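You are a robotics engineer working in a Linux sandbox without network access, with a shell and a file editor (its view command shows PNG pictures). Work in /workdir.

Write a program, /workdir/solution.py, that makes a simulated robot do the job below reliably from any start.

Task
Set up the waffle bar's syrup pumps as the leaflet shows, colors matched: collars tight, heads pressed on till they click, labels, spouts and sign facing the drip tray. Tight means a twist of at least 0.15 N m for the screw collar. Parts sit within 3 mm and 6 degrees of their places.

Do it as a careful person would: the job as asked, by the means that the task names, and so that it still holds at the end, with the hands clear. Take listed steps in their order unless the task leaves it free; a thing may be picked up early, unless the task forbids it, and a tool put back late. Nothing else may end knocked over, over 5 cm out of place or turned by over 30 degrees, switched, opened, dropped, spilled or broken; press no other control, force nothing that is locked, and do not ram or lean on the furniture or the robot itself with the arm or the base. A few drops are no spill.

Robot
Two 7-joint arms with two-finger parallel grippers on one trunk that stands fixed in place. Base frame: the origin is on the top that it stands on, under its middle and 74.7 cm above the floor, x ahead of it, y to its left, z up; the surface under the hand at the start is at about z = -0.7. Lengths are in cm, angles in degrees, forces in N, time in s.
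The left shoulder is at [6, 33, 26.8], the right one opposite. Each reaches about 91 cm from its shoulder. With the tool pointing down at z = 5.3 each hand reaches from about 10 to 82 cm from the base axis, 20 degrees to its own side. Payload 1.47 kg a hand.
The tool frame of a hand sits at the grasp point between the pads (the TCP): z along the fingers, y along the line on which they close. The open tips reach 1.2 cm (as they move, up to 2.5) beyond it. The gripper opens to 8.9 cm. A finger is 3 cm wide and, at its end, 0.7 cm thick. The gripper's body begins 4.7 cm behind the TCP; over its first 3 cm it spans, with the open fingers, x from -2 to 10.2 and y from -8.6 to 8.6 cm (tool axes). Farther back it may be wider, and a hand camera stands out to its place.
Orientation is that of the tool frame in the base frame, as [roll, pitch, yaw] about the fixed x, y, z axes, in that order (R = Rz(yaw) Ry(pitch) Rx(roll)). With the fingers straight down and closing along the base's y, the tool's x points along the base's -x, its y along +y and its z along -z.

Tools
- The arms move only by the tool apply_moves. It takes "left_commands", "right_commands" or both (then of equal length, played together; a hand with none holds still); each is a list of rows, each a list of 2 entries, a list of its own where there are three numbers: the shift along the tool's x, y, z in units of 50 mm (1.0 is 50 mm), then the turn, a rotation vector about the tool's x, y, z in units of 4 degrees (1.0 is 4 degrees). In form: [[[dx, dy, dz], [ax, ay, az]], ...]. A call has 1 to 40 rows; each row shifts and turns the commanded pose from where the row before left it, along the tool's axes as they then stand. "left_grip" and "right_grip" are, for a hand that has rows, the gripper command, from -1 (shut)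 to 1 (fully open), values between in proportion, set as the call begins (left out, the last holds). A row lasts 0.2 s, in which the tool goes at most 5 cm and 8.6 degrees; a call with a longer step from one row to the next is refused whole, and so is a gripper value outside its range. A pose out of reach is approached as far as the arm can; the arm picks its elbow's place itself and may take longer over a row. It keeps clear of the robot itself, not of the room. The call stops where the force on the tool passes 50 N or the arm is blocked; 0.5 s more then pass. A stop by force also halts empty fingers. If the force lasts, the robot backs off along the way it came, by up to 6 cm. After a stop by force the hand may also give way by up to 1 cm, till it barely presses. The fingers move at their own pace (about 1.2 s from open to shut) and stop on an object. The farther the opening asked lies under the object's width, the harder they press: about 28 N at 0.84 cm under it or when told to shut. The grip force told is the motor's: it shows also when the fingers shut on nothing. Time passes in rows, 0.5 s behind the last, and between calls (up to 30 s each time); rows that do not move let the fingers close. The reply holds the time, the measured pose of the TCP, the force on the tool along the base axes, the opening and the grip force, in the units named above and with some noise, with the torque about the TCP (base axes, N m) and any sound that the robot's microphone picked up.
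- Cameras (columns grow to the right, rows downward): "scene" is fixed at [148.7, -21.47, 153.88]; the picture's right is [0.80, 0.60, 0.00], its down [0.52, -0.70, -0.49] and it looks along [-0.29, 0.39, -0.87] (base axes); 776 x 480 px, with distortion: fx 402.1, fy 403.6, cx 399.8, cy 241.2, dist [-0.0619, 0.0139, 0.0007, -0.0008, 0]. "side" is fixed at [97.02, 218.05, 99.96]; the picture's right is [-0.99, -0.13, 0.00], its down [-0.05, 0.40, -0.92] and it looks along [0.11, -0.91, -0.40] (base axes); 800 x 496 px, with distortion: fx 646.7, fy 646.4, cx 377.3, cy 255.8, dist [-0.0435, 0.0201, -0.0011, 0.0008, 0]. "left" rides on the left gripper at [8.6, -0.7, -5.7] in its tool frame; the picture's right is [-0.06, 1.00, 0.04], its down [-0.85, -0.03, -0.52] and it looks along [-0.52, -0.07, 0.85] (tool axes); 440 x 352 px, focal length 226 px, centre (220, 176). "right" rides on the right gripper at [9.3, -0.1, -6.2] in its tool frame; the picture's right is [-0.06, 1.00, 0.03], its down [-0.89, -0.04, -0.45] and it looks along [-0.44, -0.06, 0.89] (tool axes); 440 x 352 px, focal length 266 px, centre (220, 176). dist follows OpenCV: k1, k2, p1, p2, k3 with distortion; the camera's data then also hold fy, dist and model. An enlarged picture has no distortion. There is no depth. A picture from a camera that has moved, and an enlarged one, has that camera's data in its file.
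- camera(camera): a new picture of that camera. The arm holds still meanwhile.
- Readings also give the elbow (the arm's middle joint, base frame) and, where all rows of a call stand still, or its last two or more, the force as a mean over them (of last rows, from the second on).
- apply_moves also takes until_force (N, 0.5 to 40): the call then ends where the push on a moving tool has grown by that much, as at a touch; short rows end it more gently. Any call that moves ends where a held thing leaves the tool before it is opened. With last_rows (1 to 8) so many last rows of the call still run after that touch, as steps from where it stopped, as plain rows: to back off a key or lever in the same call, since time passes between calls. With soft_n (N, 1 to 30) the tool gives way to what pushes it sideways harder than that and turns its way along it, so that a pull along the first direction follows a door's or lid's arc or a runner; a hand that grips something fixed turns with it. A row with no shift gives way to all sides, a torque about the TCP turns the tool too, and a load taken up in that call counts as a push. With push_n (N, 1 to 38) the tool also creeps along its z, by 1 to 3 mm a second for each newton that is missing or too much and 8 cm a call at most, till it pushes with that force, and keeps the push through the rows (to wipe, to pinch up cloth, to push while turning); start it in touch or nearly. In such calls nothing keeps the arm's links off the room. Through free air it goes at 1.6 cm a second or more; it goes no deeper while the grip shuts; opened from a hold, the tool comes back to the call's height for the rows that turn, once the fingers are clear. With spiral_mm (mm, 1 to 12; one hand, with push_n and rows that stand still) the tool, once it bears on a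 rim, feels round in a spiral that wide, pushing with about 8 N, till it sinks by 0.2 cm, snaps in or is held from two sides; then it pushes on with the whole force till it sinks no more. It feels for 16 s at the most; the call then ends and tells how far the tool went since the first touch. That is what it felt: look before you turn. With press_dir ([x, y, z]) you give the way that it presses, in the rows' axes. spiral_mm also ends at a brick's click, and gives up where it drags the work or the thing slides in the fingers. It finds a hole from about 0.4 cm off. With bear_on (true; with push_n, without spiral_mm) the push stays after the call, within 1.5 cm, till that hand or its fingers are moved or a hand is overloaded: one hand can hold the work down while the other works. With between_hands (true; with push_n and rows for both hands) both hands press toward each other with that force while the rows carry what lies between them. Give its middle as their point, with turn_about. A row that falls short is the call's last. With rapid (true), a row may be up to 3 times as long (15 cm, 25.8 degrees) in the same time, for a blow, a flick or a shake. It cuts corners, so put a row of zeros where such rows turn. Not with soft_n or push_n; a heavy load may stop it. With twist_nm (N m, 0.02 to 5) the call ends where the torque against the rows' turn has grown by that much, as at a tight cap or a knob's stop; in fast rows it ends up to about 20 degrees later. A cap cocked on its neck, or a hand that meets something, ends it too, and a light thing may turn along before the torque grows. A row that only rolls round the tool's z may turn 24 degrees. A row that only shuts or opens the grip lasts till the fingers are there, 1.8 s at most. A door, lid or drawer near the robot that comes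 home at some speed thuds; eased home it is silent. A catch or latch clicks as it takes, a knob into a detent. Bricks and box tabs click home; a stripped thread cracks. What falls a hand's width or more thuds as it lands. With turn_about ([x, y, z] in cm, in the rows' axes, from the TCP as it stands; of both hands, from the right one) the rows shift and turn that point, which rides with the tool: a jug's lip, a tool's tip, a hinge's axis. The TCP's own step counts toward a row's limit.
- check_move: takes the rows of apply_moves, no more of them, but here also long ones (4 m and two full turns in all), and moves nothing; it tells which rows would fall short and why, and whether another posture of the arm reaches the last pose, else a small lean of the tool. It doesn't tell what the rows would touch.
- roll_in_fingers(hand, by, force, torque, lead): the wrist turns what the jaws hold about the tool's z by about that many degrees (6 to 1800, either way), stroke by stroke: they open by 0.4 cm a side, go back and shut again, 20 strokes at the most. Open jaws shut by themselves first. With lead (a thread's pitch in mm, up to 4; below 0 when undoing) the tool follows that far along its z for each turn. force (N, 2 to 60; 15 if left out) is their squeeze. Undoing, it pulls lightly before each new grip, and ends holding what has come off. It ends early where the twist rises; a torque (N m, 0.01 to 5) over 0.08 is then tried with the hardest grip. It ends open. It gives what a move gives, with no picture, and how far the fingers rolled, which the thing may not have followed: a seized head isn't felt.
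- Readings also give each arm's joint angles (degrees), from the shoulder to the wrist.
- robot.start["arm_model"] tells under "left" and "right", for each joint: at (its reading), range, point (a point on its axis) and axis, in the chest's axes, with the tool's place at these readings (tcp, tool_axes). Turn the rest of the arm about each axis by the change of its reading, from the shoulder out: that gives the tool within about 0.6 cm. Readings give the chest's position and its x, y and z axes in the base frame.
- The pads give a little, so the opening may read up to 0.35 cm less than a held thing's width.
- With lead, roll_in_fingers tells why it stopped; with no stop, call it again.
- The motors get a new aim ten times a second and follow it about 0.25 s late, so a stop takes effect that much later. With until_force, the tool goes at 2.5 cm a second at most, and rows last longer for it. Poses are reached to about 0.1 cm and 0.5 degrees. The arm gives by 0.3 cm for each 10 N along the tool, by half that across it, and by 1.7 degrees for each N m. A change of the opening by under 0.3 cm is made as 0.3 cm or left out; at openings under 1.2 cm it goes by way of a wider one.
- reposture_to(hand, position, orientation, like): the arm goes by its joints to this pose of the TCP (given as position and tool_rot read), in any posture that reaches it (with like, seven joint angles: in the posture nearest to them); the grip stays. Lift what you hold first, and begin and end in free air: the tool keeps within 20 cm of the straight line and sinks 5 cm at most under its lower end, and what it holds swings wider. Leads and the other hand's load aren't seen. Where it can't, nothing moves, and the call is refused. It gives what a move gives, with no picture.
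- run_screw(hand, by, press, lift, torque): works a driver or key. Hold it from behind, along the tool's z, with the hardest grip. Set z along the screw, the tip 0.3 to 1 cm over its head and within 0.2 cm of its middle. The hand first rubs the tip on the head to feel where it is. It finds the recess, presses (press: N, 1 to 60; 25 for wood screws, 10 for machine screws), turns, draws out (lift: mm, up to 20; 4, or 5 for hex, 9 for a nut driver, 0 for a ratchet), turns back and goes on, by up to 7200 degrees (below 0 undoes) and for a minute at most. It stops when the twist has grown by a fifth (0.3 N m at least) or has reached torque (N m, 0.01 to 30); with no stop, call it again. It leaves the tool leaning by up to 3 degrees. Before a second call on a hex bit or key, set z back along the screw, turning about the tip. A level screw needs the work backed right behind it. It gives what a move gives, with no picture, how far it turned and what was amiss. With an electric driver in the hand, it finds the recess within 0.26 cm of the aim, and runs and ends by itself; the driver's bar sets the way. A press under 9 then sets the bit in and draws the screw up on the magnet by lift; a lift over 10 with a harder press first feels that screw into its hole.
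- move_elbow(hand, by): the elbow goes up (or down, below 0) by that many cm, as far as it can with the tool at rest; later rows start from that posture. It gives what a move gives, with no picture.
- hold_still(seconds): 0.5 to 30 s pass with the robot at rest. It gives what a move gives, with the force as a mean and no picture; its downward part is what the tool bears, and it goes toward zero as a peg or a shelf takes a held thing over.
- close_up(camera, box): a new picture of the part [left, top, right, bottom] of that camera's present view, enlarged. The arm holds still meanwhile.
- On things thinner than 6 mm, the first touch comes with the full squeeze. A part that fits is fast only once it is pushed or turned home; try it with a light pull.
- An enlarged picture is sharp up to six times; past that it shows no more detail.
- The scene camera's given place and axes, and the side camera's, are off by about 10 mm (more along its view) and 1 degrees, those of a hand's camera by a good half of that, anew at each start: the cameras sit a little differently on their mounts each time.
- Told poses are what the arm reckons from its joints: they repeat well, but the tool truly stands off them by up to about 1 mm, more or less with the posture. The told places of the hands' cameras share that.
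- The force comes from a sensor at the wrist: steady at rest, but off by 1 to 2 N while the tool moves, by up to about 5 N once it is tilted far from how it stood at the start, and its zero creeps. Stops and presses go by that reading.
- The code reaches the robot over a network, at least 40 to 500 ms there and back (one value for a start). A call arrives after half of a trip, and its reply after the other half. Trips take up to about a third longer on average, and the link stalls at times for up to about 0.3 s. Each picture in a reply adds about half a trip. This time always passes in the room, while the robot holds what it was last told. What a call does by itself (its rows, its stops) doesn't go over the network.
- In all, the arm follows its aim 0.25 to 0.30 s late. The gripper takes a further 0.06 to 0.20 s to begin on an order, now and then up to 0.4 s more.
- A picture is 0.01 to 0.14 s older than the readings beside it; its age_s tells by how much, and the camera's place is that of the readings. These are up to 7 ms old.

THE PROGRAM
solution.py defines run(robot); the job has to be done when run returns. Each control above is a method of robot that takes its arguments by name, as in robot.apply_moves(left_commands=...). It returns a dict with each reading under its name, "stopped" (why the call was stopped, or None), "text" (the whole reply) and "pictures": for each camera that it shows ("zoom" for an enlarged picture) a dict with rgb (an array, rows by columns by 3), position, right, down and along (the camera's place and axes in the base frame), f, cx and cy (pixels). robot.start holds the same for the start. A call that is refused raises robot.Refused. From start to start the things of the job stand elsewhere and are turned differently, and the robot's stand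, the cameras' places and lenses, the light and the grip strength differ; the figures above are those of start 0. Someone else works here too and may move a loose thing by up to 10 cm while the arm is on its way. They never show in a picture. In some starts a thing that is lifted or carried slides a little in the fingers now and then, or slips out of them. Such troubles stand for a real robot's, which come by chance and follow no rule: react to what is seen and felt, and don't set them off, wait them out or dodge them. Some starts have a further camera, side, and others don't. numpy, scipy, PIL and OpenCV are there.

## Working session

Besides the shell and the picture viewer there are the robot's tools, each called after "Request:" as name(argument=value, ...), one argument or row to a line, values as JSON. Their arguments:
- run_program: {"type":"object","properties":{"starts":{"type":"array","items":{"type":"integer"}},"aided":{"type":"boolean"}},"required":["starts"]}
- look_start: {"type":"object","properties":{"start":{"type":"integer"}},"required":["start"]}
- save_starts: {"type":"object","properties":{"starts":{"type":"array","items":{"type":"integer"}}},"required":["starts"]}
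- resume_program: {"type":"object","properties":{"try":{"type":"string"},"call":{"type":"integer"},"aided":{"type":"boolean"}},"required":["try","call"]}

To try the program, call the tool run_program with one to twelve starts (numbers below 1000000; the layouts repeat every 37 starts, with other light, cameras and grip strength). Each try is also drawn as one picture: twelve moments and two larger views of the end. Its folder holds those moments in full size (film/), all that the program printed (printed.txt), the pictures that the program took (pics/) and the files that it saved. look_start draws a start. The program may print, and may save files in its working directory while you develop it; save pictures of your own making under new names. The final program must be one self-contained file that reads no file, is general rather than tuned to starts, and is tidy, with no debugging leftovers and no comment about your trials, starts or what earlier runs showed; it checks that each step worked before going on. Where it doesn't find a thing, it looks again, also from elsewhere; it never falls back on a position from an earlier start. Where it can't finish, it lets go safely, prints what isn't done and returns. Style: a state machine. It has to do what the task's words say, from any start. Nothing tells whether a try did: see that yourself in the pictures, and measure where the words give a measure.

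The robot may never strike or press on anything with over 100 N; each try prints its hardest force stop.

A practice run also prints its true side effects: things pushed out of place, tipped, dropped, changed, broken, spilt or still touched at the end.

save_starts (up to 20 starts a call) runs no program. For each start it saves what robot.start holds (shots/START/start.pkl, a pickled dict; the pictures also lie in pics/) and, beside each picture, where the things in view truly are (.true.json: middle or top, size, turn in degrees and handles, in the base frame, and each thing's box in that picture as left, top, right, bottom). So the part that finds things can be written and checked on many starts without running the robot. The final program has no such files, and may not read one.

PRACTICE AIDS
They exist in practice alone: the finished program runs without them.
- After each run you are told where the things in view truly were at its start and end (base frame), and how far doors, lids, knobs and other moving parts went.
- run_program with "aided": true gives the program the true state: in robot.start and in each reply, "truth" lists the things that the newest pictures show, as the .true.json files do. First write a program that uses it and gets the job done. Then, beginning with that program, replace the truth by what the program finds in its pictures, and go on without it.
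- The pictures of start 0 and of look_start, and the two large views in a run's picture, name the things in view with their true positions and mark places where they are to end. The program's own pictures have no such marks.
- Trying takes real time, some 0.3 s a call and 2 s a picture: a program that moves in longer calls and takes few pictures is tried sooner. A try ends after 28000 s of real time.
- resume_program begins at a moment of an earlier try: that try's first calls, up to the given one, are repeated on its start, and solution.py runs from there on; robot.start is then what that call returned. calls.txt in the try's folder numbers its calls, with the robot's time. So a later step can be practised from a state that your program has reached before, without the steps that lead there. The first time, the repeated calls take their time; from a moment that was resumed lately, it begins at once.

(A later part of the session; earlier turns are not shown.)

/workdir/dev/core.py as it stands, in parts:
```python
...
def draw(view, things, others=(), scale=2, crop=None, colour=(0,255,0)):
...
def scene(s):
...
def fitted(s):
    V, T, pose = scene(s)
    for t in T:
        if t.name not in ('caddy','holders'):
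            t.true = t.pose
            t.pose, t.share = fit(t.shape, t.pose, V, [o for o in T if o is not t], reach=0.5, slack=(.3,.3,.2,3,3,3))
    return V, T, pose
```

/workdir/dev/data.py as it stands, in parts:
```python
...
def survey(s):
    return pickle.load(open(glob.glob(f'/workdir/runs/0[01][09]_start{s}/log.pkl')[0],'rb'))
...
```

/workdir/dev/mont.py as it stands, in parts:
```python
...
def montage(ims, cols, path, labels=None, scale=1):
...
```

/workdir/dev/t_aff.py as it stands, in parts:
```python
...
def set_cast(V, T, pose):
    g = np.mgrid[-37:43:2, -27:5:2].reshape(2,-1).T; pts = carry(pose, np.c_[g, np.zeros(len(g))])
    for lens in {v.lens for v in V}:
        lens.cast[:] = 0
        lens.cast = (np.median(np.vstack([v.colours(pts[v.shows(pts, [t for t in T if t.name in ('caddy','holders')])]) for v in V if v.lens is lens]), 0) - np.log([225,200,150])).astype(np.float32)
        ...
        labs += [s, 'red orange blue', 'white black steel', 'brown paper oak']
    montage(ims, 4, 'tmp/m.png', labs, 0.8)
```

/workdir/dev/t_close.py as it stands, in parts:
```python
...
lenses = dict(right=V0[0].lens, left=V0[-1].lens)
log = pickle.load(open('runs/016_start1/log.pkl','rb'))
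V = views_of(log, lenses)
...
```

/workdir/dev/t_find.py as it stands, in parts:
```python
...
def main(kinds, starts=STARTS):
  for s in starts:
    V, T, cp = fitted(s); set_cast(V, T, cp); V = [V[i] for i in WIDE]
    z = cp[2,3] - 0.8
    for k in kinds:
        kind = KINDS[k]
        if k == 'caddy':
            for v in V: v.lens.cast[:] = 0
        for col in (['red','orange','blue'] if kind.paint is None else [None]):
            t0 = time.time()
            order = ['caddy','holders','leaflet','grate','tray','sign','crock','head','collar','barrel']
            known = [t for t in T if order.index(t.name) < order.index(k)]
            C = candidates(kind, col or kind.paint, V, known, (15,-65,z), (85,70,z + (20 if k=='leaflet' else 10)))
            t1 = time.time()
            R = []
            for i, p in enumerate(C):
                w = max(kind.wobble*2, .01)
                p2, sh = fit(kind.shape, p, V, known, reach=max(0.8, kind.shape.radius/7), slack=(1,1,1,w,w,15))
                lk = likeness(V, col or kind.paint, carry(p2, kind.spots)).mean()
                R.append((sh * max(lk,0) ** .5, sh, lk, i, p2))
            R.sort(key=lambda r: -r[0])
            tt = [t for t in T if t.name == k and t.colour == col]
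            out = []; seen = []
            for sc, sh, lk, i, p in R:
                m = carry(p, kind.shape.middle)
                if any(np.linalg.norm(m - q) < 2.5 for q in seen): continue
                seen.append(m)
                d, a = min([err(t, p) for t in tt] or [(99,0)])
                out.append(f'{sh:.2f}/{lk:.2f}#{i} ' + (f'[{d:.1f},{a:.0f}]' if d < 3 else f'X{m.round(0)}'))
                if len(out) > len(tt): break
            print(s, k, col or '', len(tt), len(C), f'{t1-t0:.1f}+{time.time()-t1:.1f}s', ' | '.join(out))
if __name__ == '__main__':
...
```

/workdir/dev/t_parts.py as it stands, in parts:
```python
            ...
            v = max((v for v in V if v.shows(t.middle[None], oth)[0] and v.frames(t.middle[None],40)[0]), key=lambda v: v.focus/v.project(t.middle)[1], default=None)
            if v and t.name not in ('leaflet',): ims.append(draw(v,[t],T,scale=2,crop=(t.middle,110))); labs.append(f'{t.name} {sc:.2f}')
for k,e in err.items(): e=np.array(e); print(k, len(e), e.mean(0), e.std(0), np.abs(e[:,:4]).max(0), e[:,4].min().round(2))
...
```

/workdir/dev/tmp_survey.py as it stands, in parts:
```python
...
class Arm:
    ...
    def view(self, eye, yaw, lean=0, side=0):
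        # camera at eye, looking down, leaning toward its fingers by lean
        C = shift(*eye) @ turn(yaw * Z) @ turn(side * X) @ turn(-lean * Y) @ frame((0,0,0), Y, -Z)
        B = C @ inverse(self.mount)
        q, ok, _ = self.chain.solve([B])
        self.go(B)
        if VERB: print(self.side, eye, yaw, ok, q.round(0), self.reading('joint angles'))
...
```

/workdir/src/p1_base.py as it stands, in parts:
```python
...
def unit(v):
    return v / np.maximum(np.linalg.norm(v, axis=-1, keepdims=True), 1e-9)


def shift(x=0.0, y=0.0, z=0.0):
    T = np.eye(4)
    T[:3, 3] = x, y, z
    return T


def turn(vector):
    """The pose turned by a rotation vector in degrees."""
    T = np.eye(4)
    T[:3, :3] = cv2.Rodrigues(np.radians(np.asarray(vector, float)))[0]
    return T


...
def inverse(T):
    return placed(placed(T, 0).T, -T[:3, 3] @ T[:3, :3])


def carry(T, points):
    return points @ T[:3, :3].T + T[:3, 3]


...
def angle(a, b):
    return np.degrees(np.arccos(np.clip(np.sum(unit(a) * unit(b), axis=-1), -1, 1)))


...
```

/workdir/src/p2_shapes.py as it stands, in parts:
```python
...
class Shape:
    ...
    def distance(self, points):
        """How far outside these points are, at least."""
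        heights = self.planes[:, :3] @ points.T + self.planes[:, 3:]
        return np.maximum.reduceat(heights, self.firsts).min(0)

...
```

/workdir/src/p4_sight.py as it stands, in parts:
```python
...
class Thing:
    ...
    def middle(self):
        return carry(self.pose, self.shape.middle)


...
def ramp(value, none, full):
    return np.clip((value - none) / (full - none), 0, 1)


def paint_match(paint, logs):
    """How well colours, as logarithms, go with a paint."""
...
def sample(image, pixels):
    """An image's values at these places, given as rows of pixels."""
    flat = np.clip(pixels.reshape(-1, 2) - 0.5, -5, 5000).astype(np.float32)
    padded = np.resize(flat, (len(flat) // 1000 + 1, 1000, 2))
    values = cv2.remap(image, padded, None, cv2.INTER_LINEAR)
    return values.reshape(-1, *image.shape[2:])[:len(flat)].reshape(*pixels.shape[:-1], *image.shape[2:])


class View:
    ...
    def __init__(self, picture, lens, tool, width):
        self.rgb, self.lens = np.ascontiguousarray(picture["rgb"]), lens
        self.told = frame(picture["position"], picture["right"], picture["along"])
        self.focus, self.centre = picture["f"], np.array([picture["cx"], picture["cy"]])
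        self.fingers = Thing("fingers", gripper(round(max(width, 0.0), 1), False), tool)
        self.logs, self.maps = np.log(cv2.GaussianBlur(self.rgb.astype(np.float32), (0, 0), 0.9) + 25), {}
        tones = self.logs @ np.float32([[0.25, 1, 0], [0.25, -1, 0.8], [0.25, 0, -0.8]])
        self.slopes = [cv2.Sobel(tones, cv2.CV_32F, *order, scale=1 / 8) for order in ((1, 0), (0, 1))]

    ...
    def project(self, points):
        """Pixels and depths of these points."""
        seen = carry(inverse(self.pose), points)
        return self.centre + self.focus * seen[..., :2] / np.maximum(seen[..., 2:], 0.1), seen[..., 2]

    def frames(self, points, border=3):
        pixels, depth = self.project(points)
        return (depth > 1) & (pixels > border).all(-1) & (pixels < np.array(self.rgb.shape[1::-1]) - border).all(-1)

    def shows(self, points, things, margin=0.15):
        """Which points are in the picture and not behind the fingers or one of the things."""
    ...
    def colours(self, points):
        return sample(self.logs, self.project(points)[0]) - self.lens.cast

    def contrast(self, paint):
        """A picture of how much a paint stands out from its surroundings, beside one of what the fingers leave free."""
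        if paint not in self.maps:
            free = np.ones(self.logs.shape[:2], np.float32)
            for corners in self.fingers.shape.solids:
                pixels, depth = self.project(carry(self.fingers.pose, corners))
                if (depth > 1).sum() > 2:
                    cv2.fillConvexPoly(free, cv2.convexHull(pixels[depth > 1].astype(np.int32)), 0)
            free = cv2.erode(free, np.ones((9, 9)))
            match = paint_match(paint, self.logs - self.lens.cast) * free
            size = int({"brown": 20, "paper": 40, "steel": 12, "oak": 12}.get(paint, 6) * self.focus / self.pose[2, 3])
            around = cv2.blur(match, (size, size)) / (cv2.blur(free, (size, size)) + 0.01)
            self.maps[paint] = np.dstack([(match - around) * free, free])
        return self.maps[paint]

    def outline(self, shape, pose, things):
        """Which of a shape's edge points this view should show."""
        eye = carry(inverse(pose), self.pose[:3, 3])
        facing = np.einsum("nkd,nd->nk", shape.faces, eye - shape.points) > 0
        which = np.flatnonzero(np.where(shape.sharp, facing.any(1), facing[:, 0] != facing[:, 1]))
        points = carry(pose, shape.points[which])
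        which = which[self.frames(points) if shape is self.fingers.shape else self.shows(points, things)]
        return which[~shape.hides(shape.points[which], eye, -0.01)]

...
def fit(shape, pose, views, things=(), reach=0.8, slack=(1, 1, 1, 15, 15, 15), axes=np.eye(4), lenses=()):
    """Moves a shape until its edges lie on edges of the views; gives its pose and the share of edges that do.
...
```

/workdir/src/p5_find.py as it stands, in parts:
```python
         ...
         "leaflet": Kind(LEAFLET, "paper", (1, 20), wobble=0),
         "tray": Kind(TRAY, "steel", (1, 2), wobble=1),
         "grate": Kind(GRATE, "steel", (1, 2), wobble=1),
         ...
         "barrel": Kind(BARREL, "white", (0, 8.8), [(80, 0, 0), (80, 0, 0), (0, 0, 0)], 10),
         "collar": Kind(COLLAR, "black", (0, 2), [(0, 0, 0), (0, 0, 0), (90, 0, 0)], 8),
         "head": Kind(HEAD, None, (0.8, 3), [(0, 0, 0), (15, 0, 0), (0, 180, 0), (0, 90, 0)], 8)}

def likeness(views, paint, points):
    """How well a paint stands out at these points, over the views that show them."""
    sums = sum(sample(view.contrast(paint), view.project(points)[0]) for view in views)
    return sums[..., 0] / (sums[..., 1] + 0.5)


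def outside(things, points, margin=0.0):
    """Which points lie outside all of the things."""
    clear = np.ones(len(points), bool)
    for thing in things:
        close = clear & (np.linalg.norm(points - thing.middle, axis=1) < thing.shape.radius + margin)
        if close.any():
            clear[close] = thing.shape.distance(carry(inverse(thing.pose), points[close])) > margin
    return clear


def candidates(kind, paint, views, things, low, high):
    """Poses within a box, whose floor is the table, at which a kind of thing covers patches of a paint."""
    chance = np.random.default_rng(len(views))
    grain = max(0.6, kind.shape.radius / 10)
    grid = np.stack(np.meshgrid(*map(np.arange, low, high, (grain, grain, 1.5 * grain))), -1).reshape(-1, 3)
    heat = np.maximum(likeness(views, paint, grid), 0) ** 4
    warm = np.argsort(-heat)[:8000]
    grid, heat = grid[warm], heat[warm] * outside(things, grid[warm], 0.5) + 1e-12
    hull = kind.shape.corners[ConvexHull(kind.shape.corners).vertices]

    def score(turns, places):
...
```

```bash
cd /workdir; python - <<'E'
s = open('src/p4_sight.py').read()
a = s.index('    def contrast'); b = s.index('    def outline')
s = s[:a] + '''    def contrast(self, paint, size, things):
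        """A picture of how much a paint stands out within so many cm, beside one of what the things leave free."""
        free = np.ones(self.logs.shape[:2], np.float32)
        for thing in [self.fingers, *things]:
            for corners in thing.shape.solids:
                pixels, depth = self.project(carry(thing.pose, corners))
                if (depth > 1).sum() > 2:
                    cv2.fillConvexPoly(free, cv2.convexHull(pixels[depth > 1].astype(np.int32)), 0)
        free = cv2.erode(free, np.ones((5, 5)))
        match = paint_match(paint, self.logs - self.lens.cast) * free
        window = (int(size * self.focus / self.pose[2, 3]),) * 2
        around = cv2.blur(match, window) / (cv2.blur(free, window) + 0.01)
        return np.dstack([(match - around) * free, free])

''' + s[b:]
s = s.replace("self.logs, self.maps = np.log(cv2.GaussianBlur(self.rgb.astype(np.float32), (0, 0), 0.9) + 25), {}", "self.logs = np.log(cv2.GaussianBlur(self.rgb.astype(np.float32), (0, 0), 0.9) + 25)")
open('src/p4_sight.py','w').write(s)
s = open('src/p5_find.py').read()
a = s.index('def likeness'); b = s.index('def outside')
s = s[:a] + '''class Glow:
    """How well a paint stands out in space, over some views, apart from the things that are known."""

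    def __init__(self, views, paint, size, things):
        self.maps = [(view, view.contrast(paint, size, things)) for view in views]

    def __call__(self, points):
        sums = sum(sample(image, view.project(points)[0]) for view, image in self.maps)
        return sums[..., 0] / (sums[..., 1] + 1.0)


''' + s[b:]
s = s.replace('def candidates(kind, paint, views, things, low, high):', 'def candidates(kind, glow, things, low, high):')
s = s.replace('default_rng(len(views))', 'default_rng(len(glow.maps))').replace('likeness(views, paint, ', 'glow(')
s += '''

def search(kind, colour, views, things, low, high):
    """The places of a kind of thing within a box, as (score, pose), the likeliest first."""
    glow = Glow(views, colour or kind.paint, 4 + 1.2 * kind.shape.radius, things)
    tilt, found = 2 * kind.wobble + 0.01, []
    for pose in candidates(kind, glow, things, low, high):
        pose, share = fit(kind.shape, pose, views, things, max(0.8, kind.shape.radius / 7), (1, 1, 1, tilt, tilt, 15))
        found.append((share * np.sqrt(max(glow(carry(pose, kind.spots)).mean(), 0)), pose))
    return sorted(found, key=lambda each: -each[0])
'''
open('src/p5_find.py','w').write(s)
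s = open('dev/t_find.py').read()
a = s.index("            C = candidates"); b = s.index("            tt = ")
s = s[:a] + "            R = search(kind, col, V, known, (15,-65,z), (85,70,z + (20 if k=='leaflet' else 10)))\n" + s[b:]
s = s.replace("for sc, sh, lk, i, p in R:", "for sc, p in R:").replace("{sh:.2f}/{lk:.2f}#{i}", "{sc:.2f}").replace("len(C), f'{t1-t0:.1f}+{time.time()-t1:.1f}s'", "f'{time.time()-t0:.0f}s'")
s = s.replace("    V, T, cp = fitted(s);", "    fitted.cache_clear(); scene.cache_clear(); survey.cache_clear()\n    V, T, cp = fitted(s);")
s = s.replace("        if k == 'caddy':\n            for v in V: v.lens.cast[:] = 0\n", "        set_cast(V, T, cp)\n        if k == 'caddy':\n            for v in V: v.lens.cast[:] = 0; v.lens.offset = np.eye(4)\n")
open('dev/t_find.py','w').write(s)
E
export OMP_NUM_THREADS=1; (python -m dev.t_find leaflet,grate,tray,caddy > tmp/a.txt 2>&1 &  python -m dev.t_find collar,barrel,sign > tmp/b.txt 2>&1; wait); sort -k2,2 -s tmp/a.txt; sort -k2,2 -s tmp/b.txt
```

```text
1 caddy  1 3s 0.18 [1.3,0] | 0.09 X[ 43. -10.   1.]
2 caddy  1 3s 0.25 [0.2,0] | 0.08 X[43. 26.  2.]
3 caddy  1 3s 0.19 [1.4,0] | 0.08 X[ 40. -10.   2.]
4 caddy  1 3s 0.20 [0.9,0] | 0.10 X[46. -4.  0.]
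5 caddy  1 3s 0.22 [0.3,0] | 0.09 X[45. -7.  2.]
6 caddy  1 3s 0.24 [0.2,0] | 0.11 X[45. -9.  1.]
7 caddy  1 4s 0.18 [0.9,0] | 0.09 X[44. -0.  2.]
8 caddy  1 3s 0.22 [1.0,0] | 0.11 X[47.  1.  0.]
9 caddy  1 3s 0.10 [1.4,0] | 0.09 X[43. -9.  2.]
10 caddy  1 4s 0.28 [0.3,0] | 0.10 X[46. -1.  2.]
11 caddy  1 3s 0.18 [0.3,0] | 0.10 X[44. -4.  2.]
12 caddy  1 3s 0.25 [0.1,0] | 0.09 X[ 48. -12.   2.]
19 caddy  1 3s 0.19 [1.3,0] | 0.07 X[41. 14.  2.]
1 grate  1 5s 0.42 [0.0,1] | 0.24 X[ 59. -10.   0.]
2 grate  1 4s 0.40 [0.1,1] | 0.31 X[60. 19.  1.]
3 grate  1 4s 0.43 [0.0,1] | 0.22 X[ 57. -12.   1.]
4 grate  1 4s 0.36 [0.1,1] | 0.21 X[64. 12.  0.]
5 grate  1 4s 0.40 [0.1,2] | 0.25 X[62. -6.  1.]
6 grate  1 4s 0.43 [0.0,1] | 0.27 X[63.  4.  1.]
7 grate  1 5s 0.40 [0.1,1] | 0.29 X[61. 15.  1.]
8 grate  1 4s 0.39 [0.1,1] | 0.25 X[64. 15.  0.]
9 grate  1 4s 0.39 [0.0,1] | 0.24 X[61.  6.  0.]
10 grate  1 4s 0.37 [0.5,3] | 0.26 X[62.  5.  1.]
11 grate  1 4s 0.43 [0.0,1] | 0.30 X[60. 11.  1.]
12 grate  1 4s 0.41 [0.0,1] | 0.29 X[64.  1.  1.]
19 grate  1 5s 0.39 [0.0,1] | 0.29 X[58. 16.  1.]
1 leaflet  1 3s 0.23 [0.2,1] | 0.13 X[25.  2. 13.]
2 leaflet  1 2s 0.19 X[ 51. -59.  13.] | 0.15 X[ 45. -59.  13.]
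3 leaflet  1 2s 0.08 X[ 64. -23.  15.] | 0.08 X[ 6. -4. 14.]
4 leaflet  1 2s 0.12 X[ 25. -18.  13.] | 0.10 X[69. -7. 15.]
5 leaflet  1 2s 0.05 X[ 26. -23.  13.] | 0.04 X[27. -2. 11.]
6 leaflet  1 2s 0.26 [0.3,1] | 0.12 X[ 48. -53.  13.]
7 leaflet  1 2s 0.19 [0.2,1] | 0.14 X[ 43. -62.  13.]
8 leaflet  1 3s 0.25 [0.2,1] | 0.12 X[86. 32. 13.]
9 leaflet  1 2s 0.23 [0.2,1] | 0.14 X[22. 10. 13.]
10 leaflet  1 2s 0.15 X[ 51. -63.  13.] | 0.14 X[26.  4. 14.]
11 leaflet  1 2s 0.09 X[ 14. -12.  13.] | 0.06 X[68.  1. 13.]
12 leaflet  1 2s 0.26 [0.2,1] | 0.14 X[42. 64. 13.]
19 leaflet  1 2s 0.12 X[ 68. -60.  12.] | 0.10 X[46. 58. 14.]
1 tray  1 3s 0.41 [0.1,0] | 0.34 X[ 30. -16.  -1.]
2 tray  1 3s 0.39 [0.6,10] | 0.25 X[ 61. -21.   0.]
3 tray  1 3s 0.40 [0.6,9] | 0.24 X[ 56. -36.  -0.]
4 tray  1 3s 0.40 [0.2,1] | 0.27 X[ 60. -31.  -0.]
5 tray  1 3s 0.41 [0.7,9] | 0.29 X[ 61. -33.  -1.]
6 tray  1 3s 0.43 [0.3,1] | 0.31 X[ 60. -36.   1.]
7 tray  1 3s 0.39 [0.7,10] | 0.29 X[ 59. -25.   0.]
8 tray  1 3s 0.37 [0.7,9] | 0.29 X[34. -9. -1.]
9 tray  1 3s 0.39 [0.3,2] | 0.27 X[ 30. -21.  -1.]
10 tray  1 3s 0.35 [1.2,2] | 0.28 X[ 64. -22.  -0.]
11 tray  1 3s 0.39 [0.7,10] | 0.30 X[ 32. -11.  -1.]
12 tray  1 3s 0.42 [0.6,10] | 0.32 X[ 35. -20.  -1.]
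19 tray  1 3s 0.38 [0.6,10] | 0.30 X[ 62. -20.   0.]
1 barrel  3 3s 0.28 [0.0,0] | 0.25 [0.0,0] | 0.24 [0.0,0] | 0.07 X[32. 59.  1.]
2 barrel  3 3s 0.30 [0.0,0] | 0.28 [0.8,38] | 0.25 [0.2,1] | 0.18 X[ 15. -33.   4.]
3 barrel  3 3s 0.31 [0.0,0] | 0.29 [0.0,1] | 0.22 [0.1,1] | 0.06 X[68. 53.  5.]
4 barrel  3 3s 0.29 [0.3,170] | 0.25 [0.0,0] | 0.23 [0.0,0] | 0.09 X[58. 36.  2.]
5 barrel  3 3s 0.31 [0.0,10] | 0.29 [0.0,0] | 0.27 [0.1,0] | 0.10 X[34. 32.  0.]
6 barrel  3 3s 0.34 [0.0,0] | 0.33 [0.0,1] | 0.32 [0.6,158] | 0.12 [3.0,163]
7 barrel  3 3s 0.34 [0.0,1] | 0.31 [0.2,2] | 0.29 [0.0,2] | 0.11 X[56. 50.  4.]
8 barrel  3 3s 0.28 [0.0,0] | 0.27 [0.2,165] | 0.27 [0.0,0] | 0.09 X[ 34. -35.  -1.]
9 barrel  3 3s 0.28 [0.1,1] | 0.25 [0.1,0] | 0.09 X[15. 32.  4.] | 0.08 [2.8,25]
10 barrel  3 3s 0.30 [0.1,1] | 0.30 [0.1,0] | 0.28 [0.0,0] | 0.14 X[42. 34.  2.]
11 barrel  3 3s 0.33 [0.0,0] | 0.31 [0.0,1] | 0.30 [0.4,133] | 0.10 [2.9,159]
12 barrel  3 4s 0.28 [0.3,175] | 0.27 [0.1,1] | 0.25 [0.8,39] | 0.08 X[61. 30.  2.]
19 barrel  3 3s 0.36 [0.0,0] | 0.23 [0.1,1] | 0.13 X[47. 46.  2.] | 0.07 X[47. 45.  5.]
1 collar  3 3s 0.43 [0.0,2] | 0.42 X[16. 29.  2.] | 0.39 X[14. 29.  1.] | 0.38 [0.0,1]
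2 collar  3 2s 0.37 X[14. 35.  1.] | 0.36 [0.1,1] | 0.34 [0.0,1] | 0.32 [0.1,2]
3 collar  3 3s 0.40 [0.1,1] | 0.36 [0.1,5] | 0.35 [0.0,3] | 0.18 X[ 60. -46.   2.]
4 collar  3 3s 0.42 X[14. 32.  0.] | 0.35 [0.1,1] | 0.33 [0.1,3] | 0.29 [0.0,2]
5 collar  3 3s 0.39 [0.0,2] | 0.38 [0.0,2] | 0.31 [0.0,0] | 0.20 X[ 73. -29.   1.]
6 collar  3 3s 0.49 [0.0,1] | 0.48 [0.0,0] | 0.42 [0.0,1] | 0.30 X[85. 29.  2.]
7 collar  3 2s 0.43 [0.1,2] | 0.40 [0.1,1] | 0.37 X[16. 26.  3.] | 0.37 [0.0,4]
8 collar  3 3s 0.43 [0.0,0] | 0.41 [0.0,2] | 0.38 [0.1,1] | 0.33 X[ 14. -28.   0.]
9 collar  3 3s 0.41 X[14. 28.  1.] | 0.36 [0.0,1] | 0.33 [0.0,10] | 0.32 X[15. 36.  2.]
10 collar  3 3s 0.44 [0.0,0] | 0.36 X[ 14. -27.   1.] | 0.36 [0.0,1] | 0.29 [0.0,2]
11 collar  3 3s 0.49 [0.0,0] | 0.46 [0.1,2] | 0.40 [0.0,1] | 0.17 X[71. 21.  1.]
12 collar  3 3s 0.41 [0.0,1] | 0.36 [0.0,1] | 0.34 [0.0,1] | 0.17 X[ 75. -54.   1.]
19 collar  3 2s 0.35 [0.0,1] | 0.33 [0.0,3] | 0.20 X[ 15. -34.   2.] | 0.15 X[16. 32.  2.]
1 sign  1 3s 0.21 [0.0,0] | 0.16 X[ 64. -44.   5.]
2 sign  1 2s 0.20 X[ 15. -23.   1.] | 0.14 X[ 32. -37.   5.]
3 sign  1 2s 0.12 X[ 26. -28.   7.] | 0.07 X[55. 26.  4.]
4 sign  1 2s 0.21 X[ 13. -23.   0.] | 0.13 X[ 17. -22.   2.]
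5 sign  1 2s 0.19 [0.0,1] | 0.15 X[57. 41.  5.]
6 sign  1 2s 0.19 X[ 53. -50.   1.] | 0.17 X[ 68. -51.   6.]
7 sign  1 2s 0.19 [0.0,1] | 0.08 X[ 29. -46.   5.]
8 sign  1 2s 0.24 [0.1,1] | 0.15 X[ 69. -49.  -2.]
9 sign  1 2s 0.20 [0.5,3] | 0.16 X[ 27. -47.   4.]
10 sign  1 2s 0.17 X[42. 50.  1.] | 0.16 X[53. 50.  5.]
11 sign  1 2s 0.22 [0.1,0] | 0.14 X[ 69. -46.  -0.]
12 sign  1 2s 0.22 X[ 35. -55.   6.] | 0.17 X[ 34. -52.   4.]
19 sign  1 2s 0.19 [1.3,2] | 0.15 X[ 31. -52.  -1.]
```

```bash
cd /workdir; python - <<'E'
s = open('src/p5_find.py').read()
s = s.replace('''    def __call__(self, points):
        sums = sum(sample(image, view.project(points)[0]) for view, image in self.maps)
        return sums[..., 0] / (sums[..., 1] + 1.0)
''', '''    def __call__(self, groups):
        sums = sum(sample(image, view.project(groups)[0]) for view, image in self.maps).mean(-2)
        return np.maximum(sums[..., 0], 0) / (sums[..., 1] + 1.0)
''')
s = s.replace("heat = np.maximum(glow(grid), 0) ** 4", "heat = glow(grid[:, None]) ** 4").replace("glow(spots).mean(1)", "glow(spots)")
s = s[:s.index('def search')] + '''def over_floor(board, points):
    """How far points are from the board or, beside it, the table."""
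    local = carry(inverse(board), points)
    return np.minimum(BOARD.distance(local), local[:, 2] + 0.8)


def search(kind, colour, views, things, board, low, high, guesses=()):
    """The likely poses of a kind of thing between two corners on the table, with their scores, the best first."""
    glow = Glow(views, colour or kind.paint, 4 + 1.2 * kind.shape.radius, things)
    poses, found = list(guesses), []
    if low is not None:
        level = board[2, 3] - 0.8
        for pose in candidates(kind, glow, things, (*low, level), (*high, level + 11)):
            lift = over_floor(board, carry(pose, kind.shape.corners)).min()
            poses.append(shift(z=-lift * (abs(lift) < 1.2)) @ pose)
    tilt = 2 * kind.wobble + 0.01
    for pose in poses:
        pose, share = fit(kind.shape, pose, views, things, max(0.8, kind.shape.radius / 7), (1, 1, 0.3, tilt, tilt, 15))
        lift = over_floor(board, carry(pose, kind.shape.corners)).min()
        found.append((share * np.sqrt(glow(carry(pose, kind.spots))) * (1 - 0.25 * ramp(abs(lift), 0.2, 0.6)), pose))
    return sorted(found, key=lambda each: -each[0])


def wears(paint, pose, patch, views, things):
    """How much of a patch that faces a thing's -y has this paint; None where no view shows it."""
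    points, values = carry(pose, patch), []
    for view in views:
        if angle(-pose[:3, 1], view.pose[:3, 3] - points.mean(0)) < 72:
            values += list(paint_match(paint, view.colours(points[view.shows(points, things)])))
    return np.mean(values) if len(values) > len(patch) / 3 else None
'''
s = s.replace('(1, 2), wobble=1)', '(1, 2), wobble=0.3)').replace('[(0, 0, 0), (0, 0, 0), (90, 0, 0)], 8)', '[(0, 0, 0), (0, 0, 0), (180, 0, 0), (90, 0, 0)], 8)')
open('src/p5_find.py','w').write(s)
s = open('dev/t_find.py').read()
s = s.replace("R = search(kind, col, V, known, (15,-65,z), (85,70,z + (20 if k=='leaflet' else 10)))", """if k == 'leaflet': R = search(kind, col, V, known, cp, None, None, [cp @ shift(x, y, -0.8) @ turn(a * Z) for x in (-9,-4.5,0,4.5,9) for y in (18,21,24) for a in (-6,0,6)])
            elif k == 'sign': R = search(kind, col, V, known, cp, None, None, [cp @ shift(-31.5, 0.55, 0.4)])
            else: R = search(kind, col, V, known, cp, (20,-65), (85,70))""")
open('dev/t_find.py','w').write(s)
E
cat > dev/t_lab.py <<'E'
from dev.core import *
from dev.t_aff import set_cast
L = pickle.load(open('runs/016_start1/log.pkl','rb'))
for e in L[:3]: print({k: v for k, v in e['pic'].items() if k != 'rgb'})
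ims = []
for s in STARTS:
    fitted.cache_clear(); scene.cache_clear(); survey.cache_clear()
    V, T, cp = fitted(s); set_cast(V, T, cp)
    out = []
    for x in POCKETS:
        patch = box(np.linspace(-2.6,2.6,9) + x, [-4.02], (2.0,2.5,3.0,3.4))
        out.append([wears(c, cp, patch, V, [t for t in T if t.name != 'caddy']) for c in ('orange','blue','red')])
    sg = [t for t in T if t.name == 'sign'][0]
    fa = [wears('black', sg.pose @ turn(a*Z), box(np.linspace(-2.2,2.2,5), [-.42], np.linspace(4,9.5,7)), V, [t for t in T if t is not sg]) for a in (0,180)]
    cr = [[wears(t.colour, t.pose @ turn(a*Z), box(np.linspace(-1.9,1.9,5), [-2.7], np.linspace(3.1,6,5)), V, [o for o in T if o is not t]) for a in (0,90,180,270)] for t in T if t.name == 'crock']
    f = lambda a: str((np.array(a, float)*100).round()).replace('\n','').replace('.','').replace(' ',' ')
    print(s, f(out), f(fa), f(cr))
    if s in (1,6,10):
        ims.append(draw(V[17], [], scale=3, crop=(carry(cp, np.array([0,-4,2.5])), 200)))
        v = max(V, key=lambda v: v.frames(sg.middle[None])[0] * -(unit(v.pose[:3,3]-sg.middle) @ sg.pose[:3,1]))
        ims.append(draw(v, [], scale=4, crop=(sg.middle, 200)))
montage(ims, 6, 'tmp/m.png', scale=.7)
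E
export OMP_NUM_THREADS=1; (python -m dev.t_find leaflet,tray,sign,barrel > tmp/a.txt 2>&1 &  (python -m dev.t_lab; python -m dev.t_find crock,head > tmp/b.txt) 2>&1; wait); sort -k2,2 -s tmp/a.txt | cut -c1-100 | grep -v "barrel" | awk '{printf "%s %s %s %s %s; ", $1,$2,$5,$6,$8} END {print ""}'; grep barrel tmp/a.txt | grep -E "^(9|19|2) "; sort -k2,2 -s tmp/b.txt | awk '{printf "%s %s %s %s %s; ", $1,substr($3,1,1),$6,$7,$9} END {print ""}'
```

```text
{'position': array([ 38.73, -49.63,  21.57]), 'right': array([0., 1., 0.]), 'down': array([ 0.64, -0.  ,  0.76]), 'along': array([ 0.76, -0.  , -0.64]), 'f': 504.4, 'cx': 219.1, 'cy': 173.4, 'age_s': 0.032}
{'position': array([ 49.92, -67.77,  22.32]), 'right': array([-0.87,  0.5 , -0.  ]), 'down': array([0.33, 0.58, 0.75]), 'along': array([ 0.37,  0.65, -0.67]), 'f': 504.4, 'cx': 218.0, 'cy': 178.4, 'age_s': 0.031}
{'position': array([ 53.42, -31.04,  23.26]), 'right': array([ 0.94,  0.34, -0.  ]), 'down': array([ 0.24, -0.66,  0.71]), 'along': array([ 0.24, -0.67, -0.7 ]), 'f': 504.4, 'cx': 218.0, 'cy': 175.8, 'age_s': 0.035}
1 [[67  0  0] [ 2 14 40] [19  0 70]] [nan  0] [[nan  0 nan nan] [nan  0  0 nan] [70 nan nan  0]]
2 [[51  0  0] [ 3 26 31] [26  0 66]] [20 nan] [[62  0 nan nan] [58  0 nan  0] [nan nan  0  0]]
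3 [[55  0  0] [ 9 19 24] [35  0 54]] [21 nan] [[nan  0  0  0] [nan nan nan  0] [70  0 nan nan]]
4 [[56  0  0] [ 2 13 33] [39  0 49]] [nan  0] [[nan nan  0  0] [nan nan  0  0] [nan  0  0  0]]
5 [[47  0  0] [12  9 13] [53  0 24]] [nan  0] [[24  0 nan nan] [54  0  0 nan] [93 nan 12  0]]
6 [[78  0  0] [12 19 32] [31  0 66]] [nan  0] [[nan nan nan nan] [nan  0  0 nan] [nan  0 nan nan]]
7 [[57  0  0] [ 8 14 28] [38  0 44]] [nan  0] [[nan  0  0 nan] [nan  0  0 nan] [49  0 nan  0]]
8 [[83  0  0] [ 4  9 41] [31  0 68]] [nan  0] [[18  0 nan nan] [77 nan  0  0] [nan nan  0  0]]
9 [[66  0  0] [11 11 24] [25  0 58]] [nan  0] [[nan  0  0 nan] [46  0  0 nan] [62  0 nan nan]]
10 [[73  0  0] [16 24 32] [40  0 56]] [nan  0] [[nan  0  0 nan] [85  0  0 nan] [87  0 nan  0]]
11 [[66  0  0] [ 9 20 28] [31  0 60]] [nan  0] [[25  0 nan nan] [79 nan  0  0] [nan  0  0 nan]]
12 [[62  0  0] [14 15 15] [50  0 28]] [nan  0] [[50 nan nan  0] [nan  0 19 nan] [39  0  0 nan]]
19 [[63  0  0] [ 5 16 29] [22  0 67]] [nan  0] [[nan nan  0  0] [nan  0  0  0] [65  0 nan  0]]
1 leaflet 0.24 [0.2,1] 0.16; 2 leaflet 0.17 [2.5,1] 0.10; 3 leaflet 0.17 [0.3,1] 0.15; 4 leaflet 0.25 [0.3,1] 0.14; 5 leaflet 0.26 [0.2,1] 0.13; 6 leaflet 0.25 [0.3,1] 0.10; 7 leaflet 0.19 [0.2,1] 0.14; 8 leaflet 0.24 [0.2,1] 0.11; 9 leaflet 0.23 [0.2,1] 0.13; 10 leaflet 0.24 [0.2,1] 0.13; 11 leaflet 0.22 [0.4,2] 0.15; 12 leaflet 0.24 [0.2,1] 0.10; 19 leaflet 0.19 [0.4,2] 0.17; 1 sign 0.21 [0.0,0] ; 2 sign 0.17 [0.0,0] ; 3 sign 0.10 [0.1,1] ; 4 sign 0.16 [0.0,0] ; 5 sign 0.22 [0.0,1] ; 6 sign 0.21 [0.0,0] ; 7 sign 0.20 [0.0,1] ; 8 sign 0.26 [0.0,1] ; 9 sign 0.23 [0.0,0] ; 10 sign 0.18 [0.0,1] ; 11 sign 0.23 [0.1,0] ; 12 sign 0.20 [0.0,0] ; 19 sign 0.22 [0.0,0] ; 1 tray 0.41 [0.1,1] 0.31; 2 tray 0.40 [0.0,0] 0.29; 3 tray 0.41 [0.1,1] 0.27; 4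 tray 0.37 [0.2,1] 0.29; 5 tray 0.36 [0.2,1] 0.32; 6 tray 0.31 X[ -36.; 7 tray 0.39 [0.1,1] 0.28; 8 tray 0.38 [0.0,1] 0.24; 9 tray 0.37 [0.2,1] 0.25; 10 tray 0.41 [0.0,0] 0.23; 11 tray 0.41 [0.1,1] 0.31; 12 tray 0.43 [0.1,0] 0.28; 19 tray 0.39 [0.1,1] 0.24; 
2 barrel  3 3s 0.31 [0.0,0] | 0.21 [0.8,38] | 0.14 [1.8,179] | 0.12 X[41. 48.  2.]
9 barrel  3 3s 0.27 [0.1,1] | 0.25 [0.1,1] | 0.11 X[63. 37.  1.] | 0.09 X[52. 37.  2.]
19 barrel  3 3s 0.37 [0.0,1] | 0.21 [0.1,1] | 0.14 X[47. 46.  2.] | 0.11 [2.7,36]
1 r 0.26 [0.1,16] 0.11; 1 o 0.31 [0.0,0] 0.08; 1 b 0.32 [0.0,0] 0.11; 2 r 0.26 [0.1,0] 0.08; 2 o 0.26 [0.0,0] 0.08; 2 b 0.33 [0.0,0] 0.10; 3 r 0.22 [0.0,0] 0.07; 3 o 0.24 [0.0,0] 0.12; 3 b 0.29 [0.0,0] 0.08; 4 r 0.24 [0.0,0] 0.09; 4 o 0.23 [0.0,1] 0.08; 4 b 0.26 [0.0,0] 0.06; 5 r 0.15 X[ -34.; 5 o 0.28 [0.0,0] 0.13; 5 b 0.10 X[47. 2.]; 6 r 0.29 [0.0,0] 0.11; 6 o 0.31 [0.0,0] 0.08; 6 b 0.11 X[ -42.; 7 r 0.25 [0.0,0] 0.13; 7 o 0.23 [0.0,0] 0.06; 7 b 0.22 [0.0,0] 0.09; 8 r 0.31 [0.1,1] 0.08; 8 o 0.25 [0.0,0] 0.08; 8 b 0.25 [0.0,1] 0.08; 9 r 0.24 [0.0,0] 0.11; 9 o 0.25 [0.0,0] 0.07; 9 b 0.32 [0.0,0] 0.08; 10 r 0.30 [0.0,0] 0.10; 10 o 0.33 [0.0,0] 0.12; 10 b 0.29 [0.0,0] 0.08; 11 r 0.30 [0.0,0] 0.09; 11 o 0.28 [0.0,0] 0.08; 11 b 0.25 [0.0,0] 0.09; 12 r 0.19 [0.1,1] 0.08; 12 o 0.22 [0.2,16] 0.12; 12 b 0.12 [0.7,5] 0.10; 19 r 0.28 [0.0,0] 0.07; 19 o 0.27 [0.0,0] 0.06; 19 b 0.25 [0.0,0] 0.09; 1 r 0.44 [0.0,0] 0.29; 1 o 0.47 [0.0,1] 0.24; 1 b 0.37 [0.1,0] 0.19; 2 r 0.42 [0.0,2] 0.21; 2 o 0.24 [0.4,36] 0.16; 2 b 0.38 [0.2,4] 0.32; 3 r 0.43 [0.0,1] 0.36; 3 o 0.36 [0.0,1] 0.20; 3 b 0.45 [0.1,1] 0.22; 4 r 0.38 [0.0,1] 0.23; 4 o 0.39 [0.0,1] 0.22; 4 b 0.38 [0.0,1] 0.18; 5 r 0.50 [0.0,1] 0.25; 5 o 0.38 [0.1,1] 0.24; 5 b 0.48 [0.0,3] 0.31; 6 r 0.55 [0.0,1] 0.29; 6 o 0.44 [0.0,1] 0.24;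 6 b 0.37 [0.5,44] 0.30; 7 r 0.45 [0.0,1] 0.30; 7 o 0.33 [0.0,1] 0.17; 7 b 0.46 [0.0,0] 0.27; 8 r 0.42 [0.0,4] 0.20; 8 o 0.47 [0.0,1] 0.30; 8 b 0.38 [0.1,2] 0.19; 9 r 0.41 [0.0,1] 0.20; 9 o 0.25 [0.0,2] 0.19; 9 b 0.38 [0.0,2] 0.19; 10 r 0.47 [0.0,1] 0.26; 10 o 0.42 [0.0,1] 0.21; 10 b 0.43 [0.0,2] 0.21; 11 r 0.49 [0.0,1] 0.26; 11 o 0.45 [0.0,1] 0.28; 11 b 0.53 [0.0,3] 0.45; 12 r 0.45 [0.1,2] 0.23; 12 o 0.40 [0.0,1] 0.23; 12 b 0.39 [0.1,2] 0.18; 19 r 0.40 [0.0,2] 0.20; 19 o 0.39 [0.0,3] 0.19; 19 b 0.40 [0.1,4] 0.20; 
```

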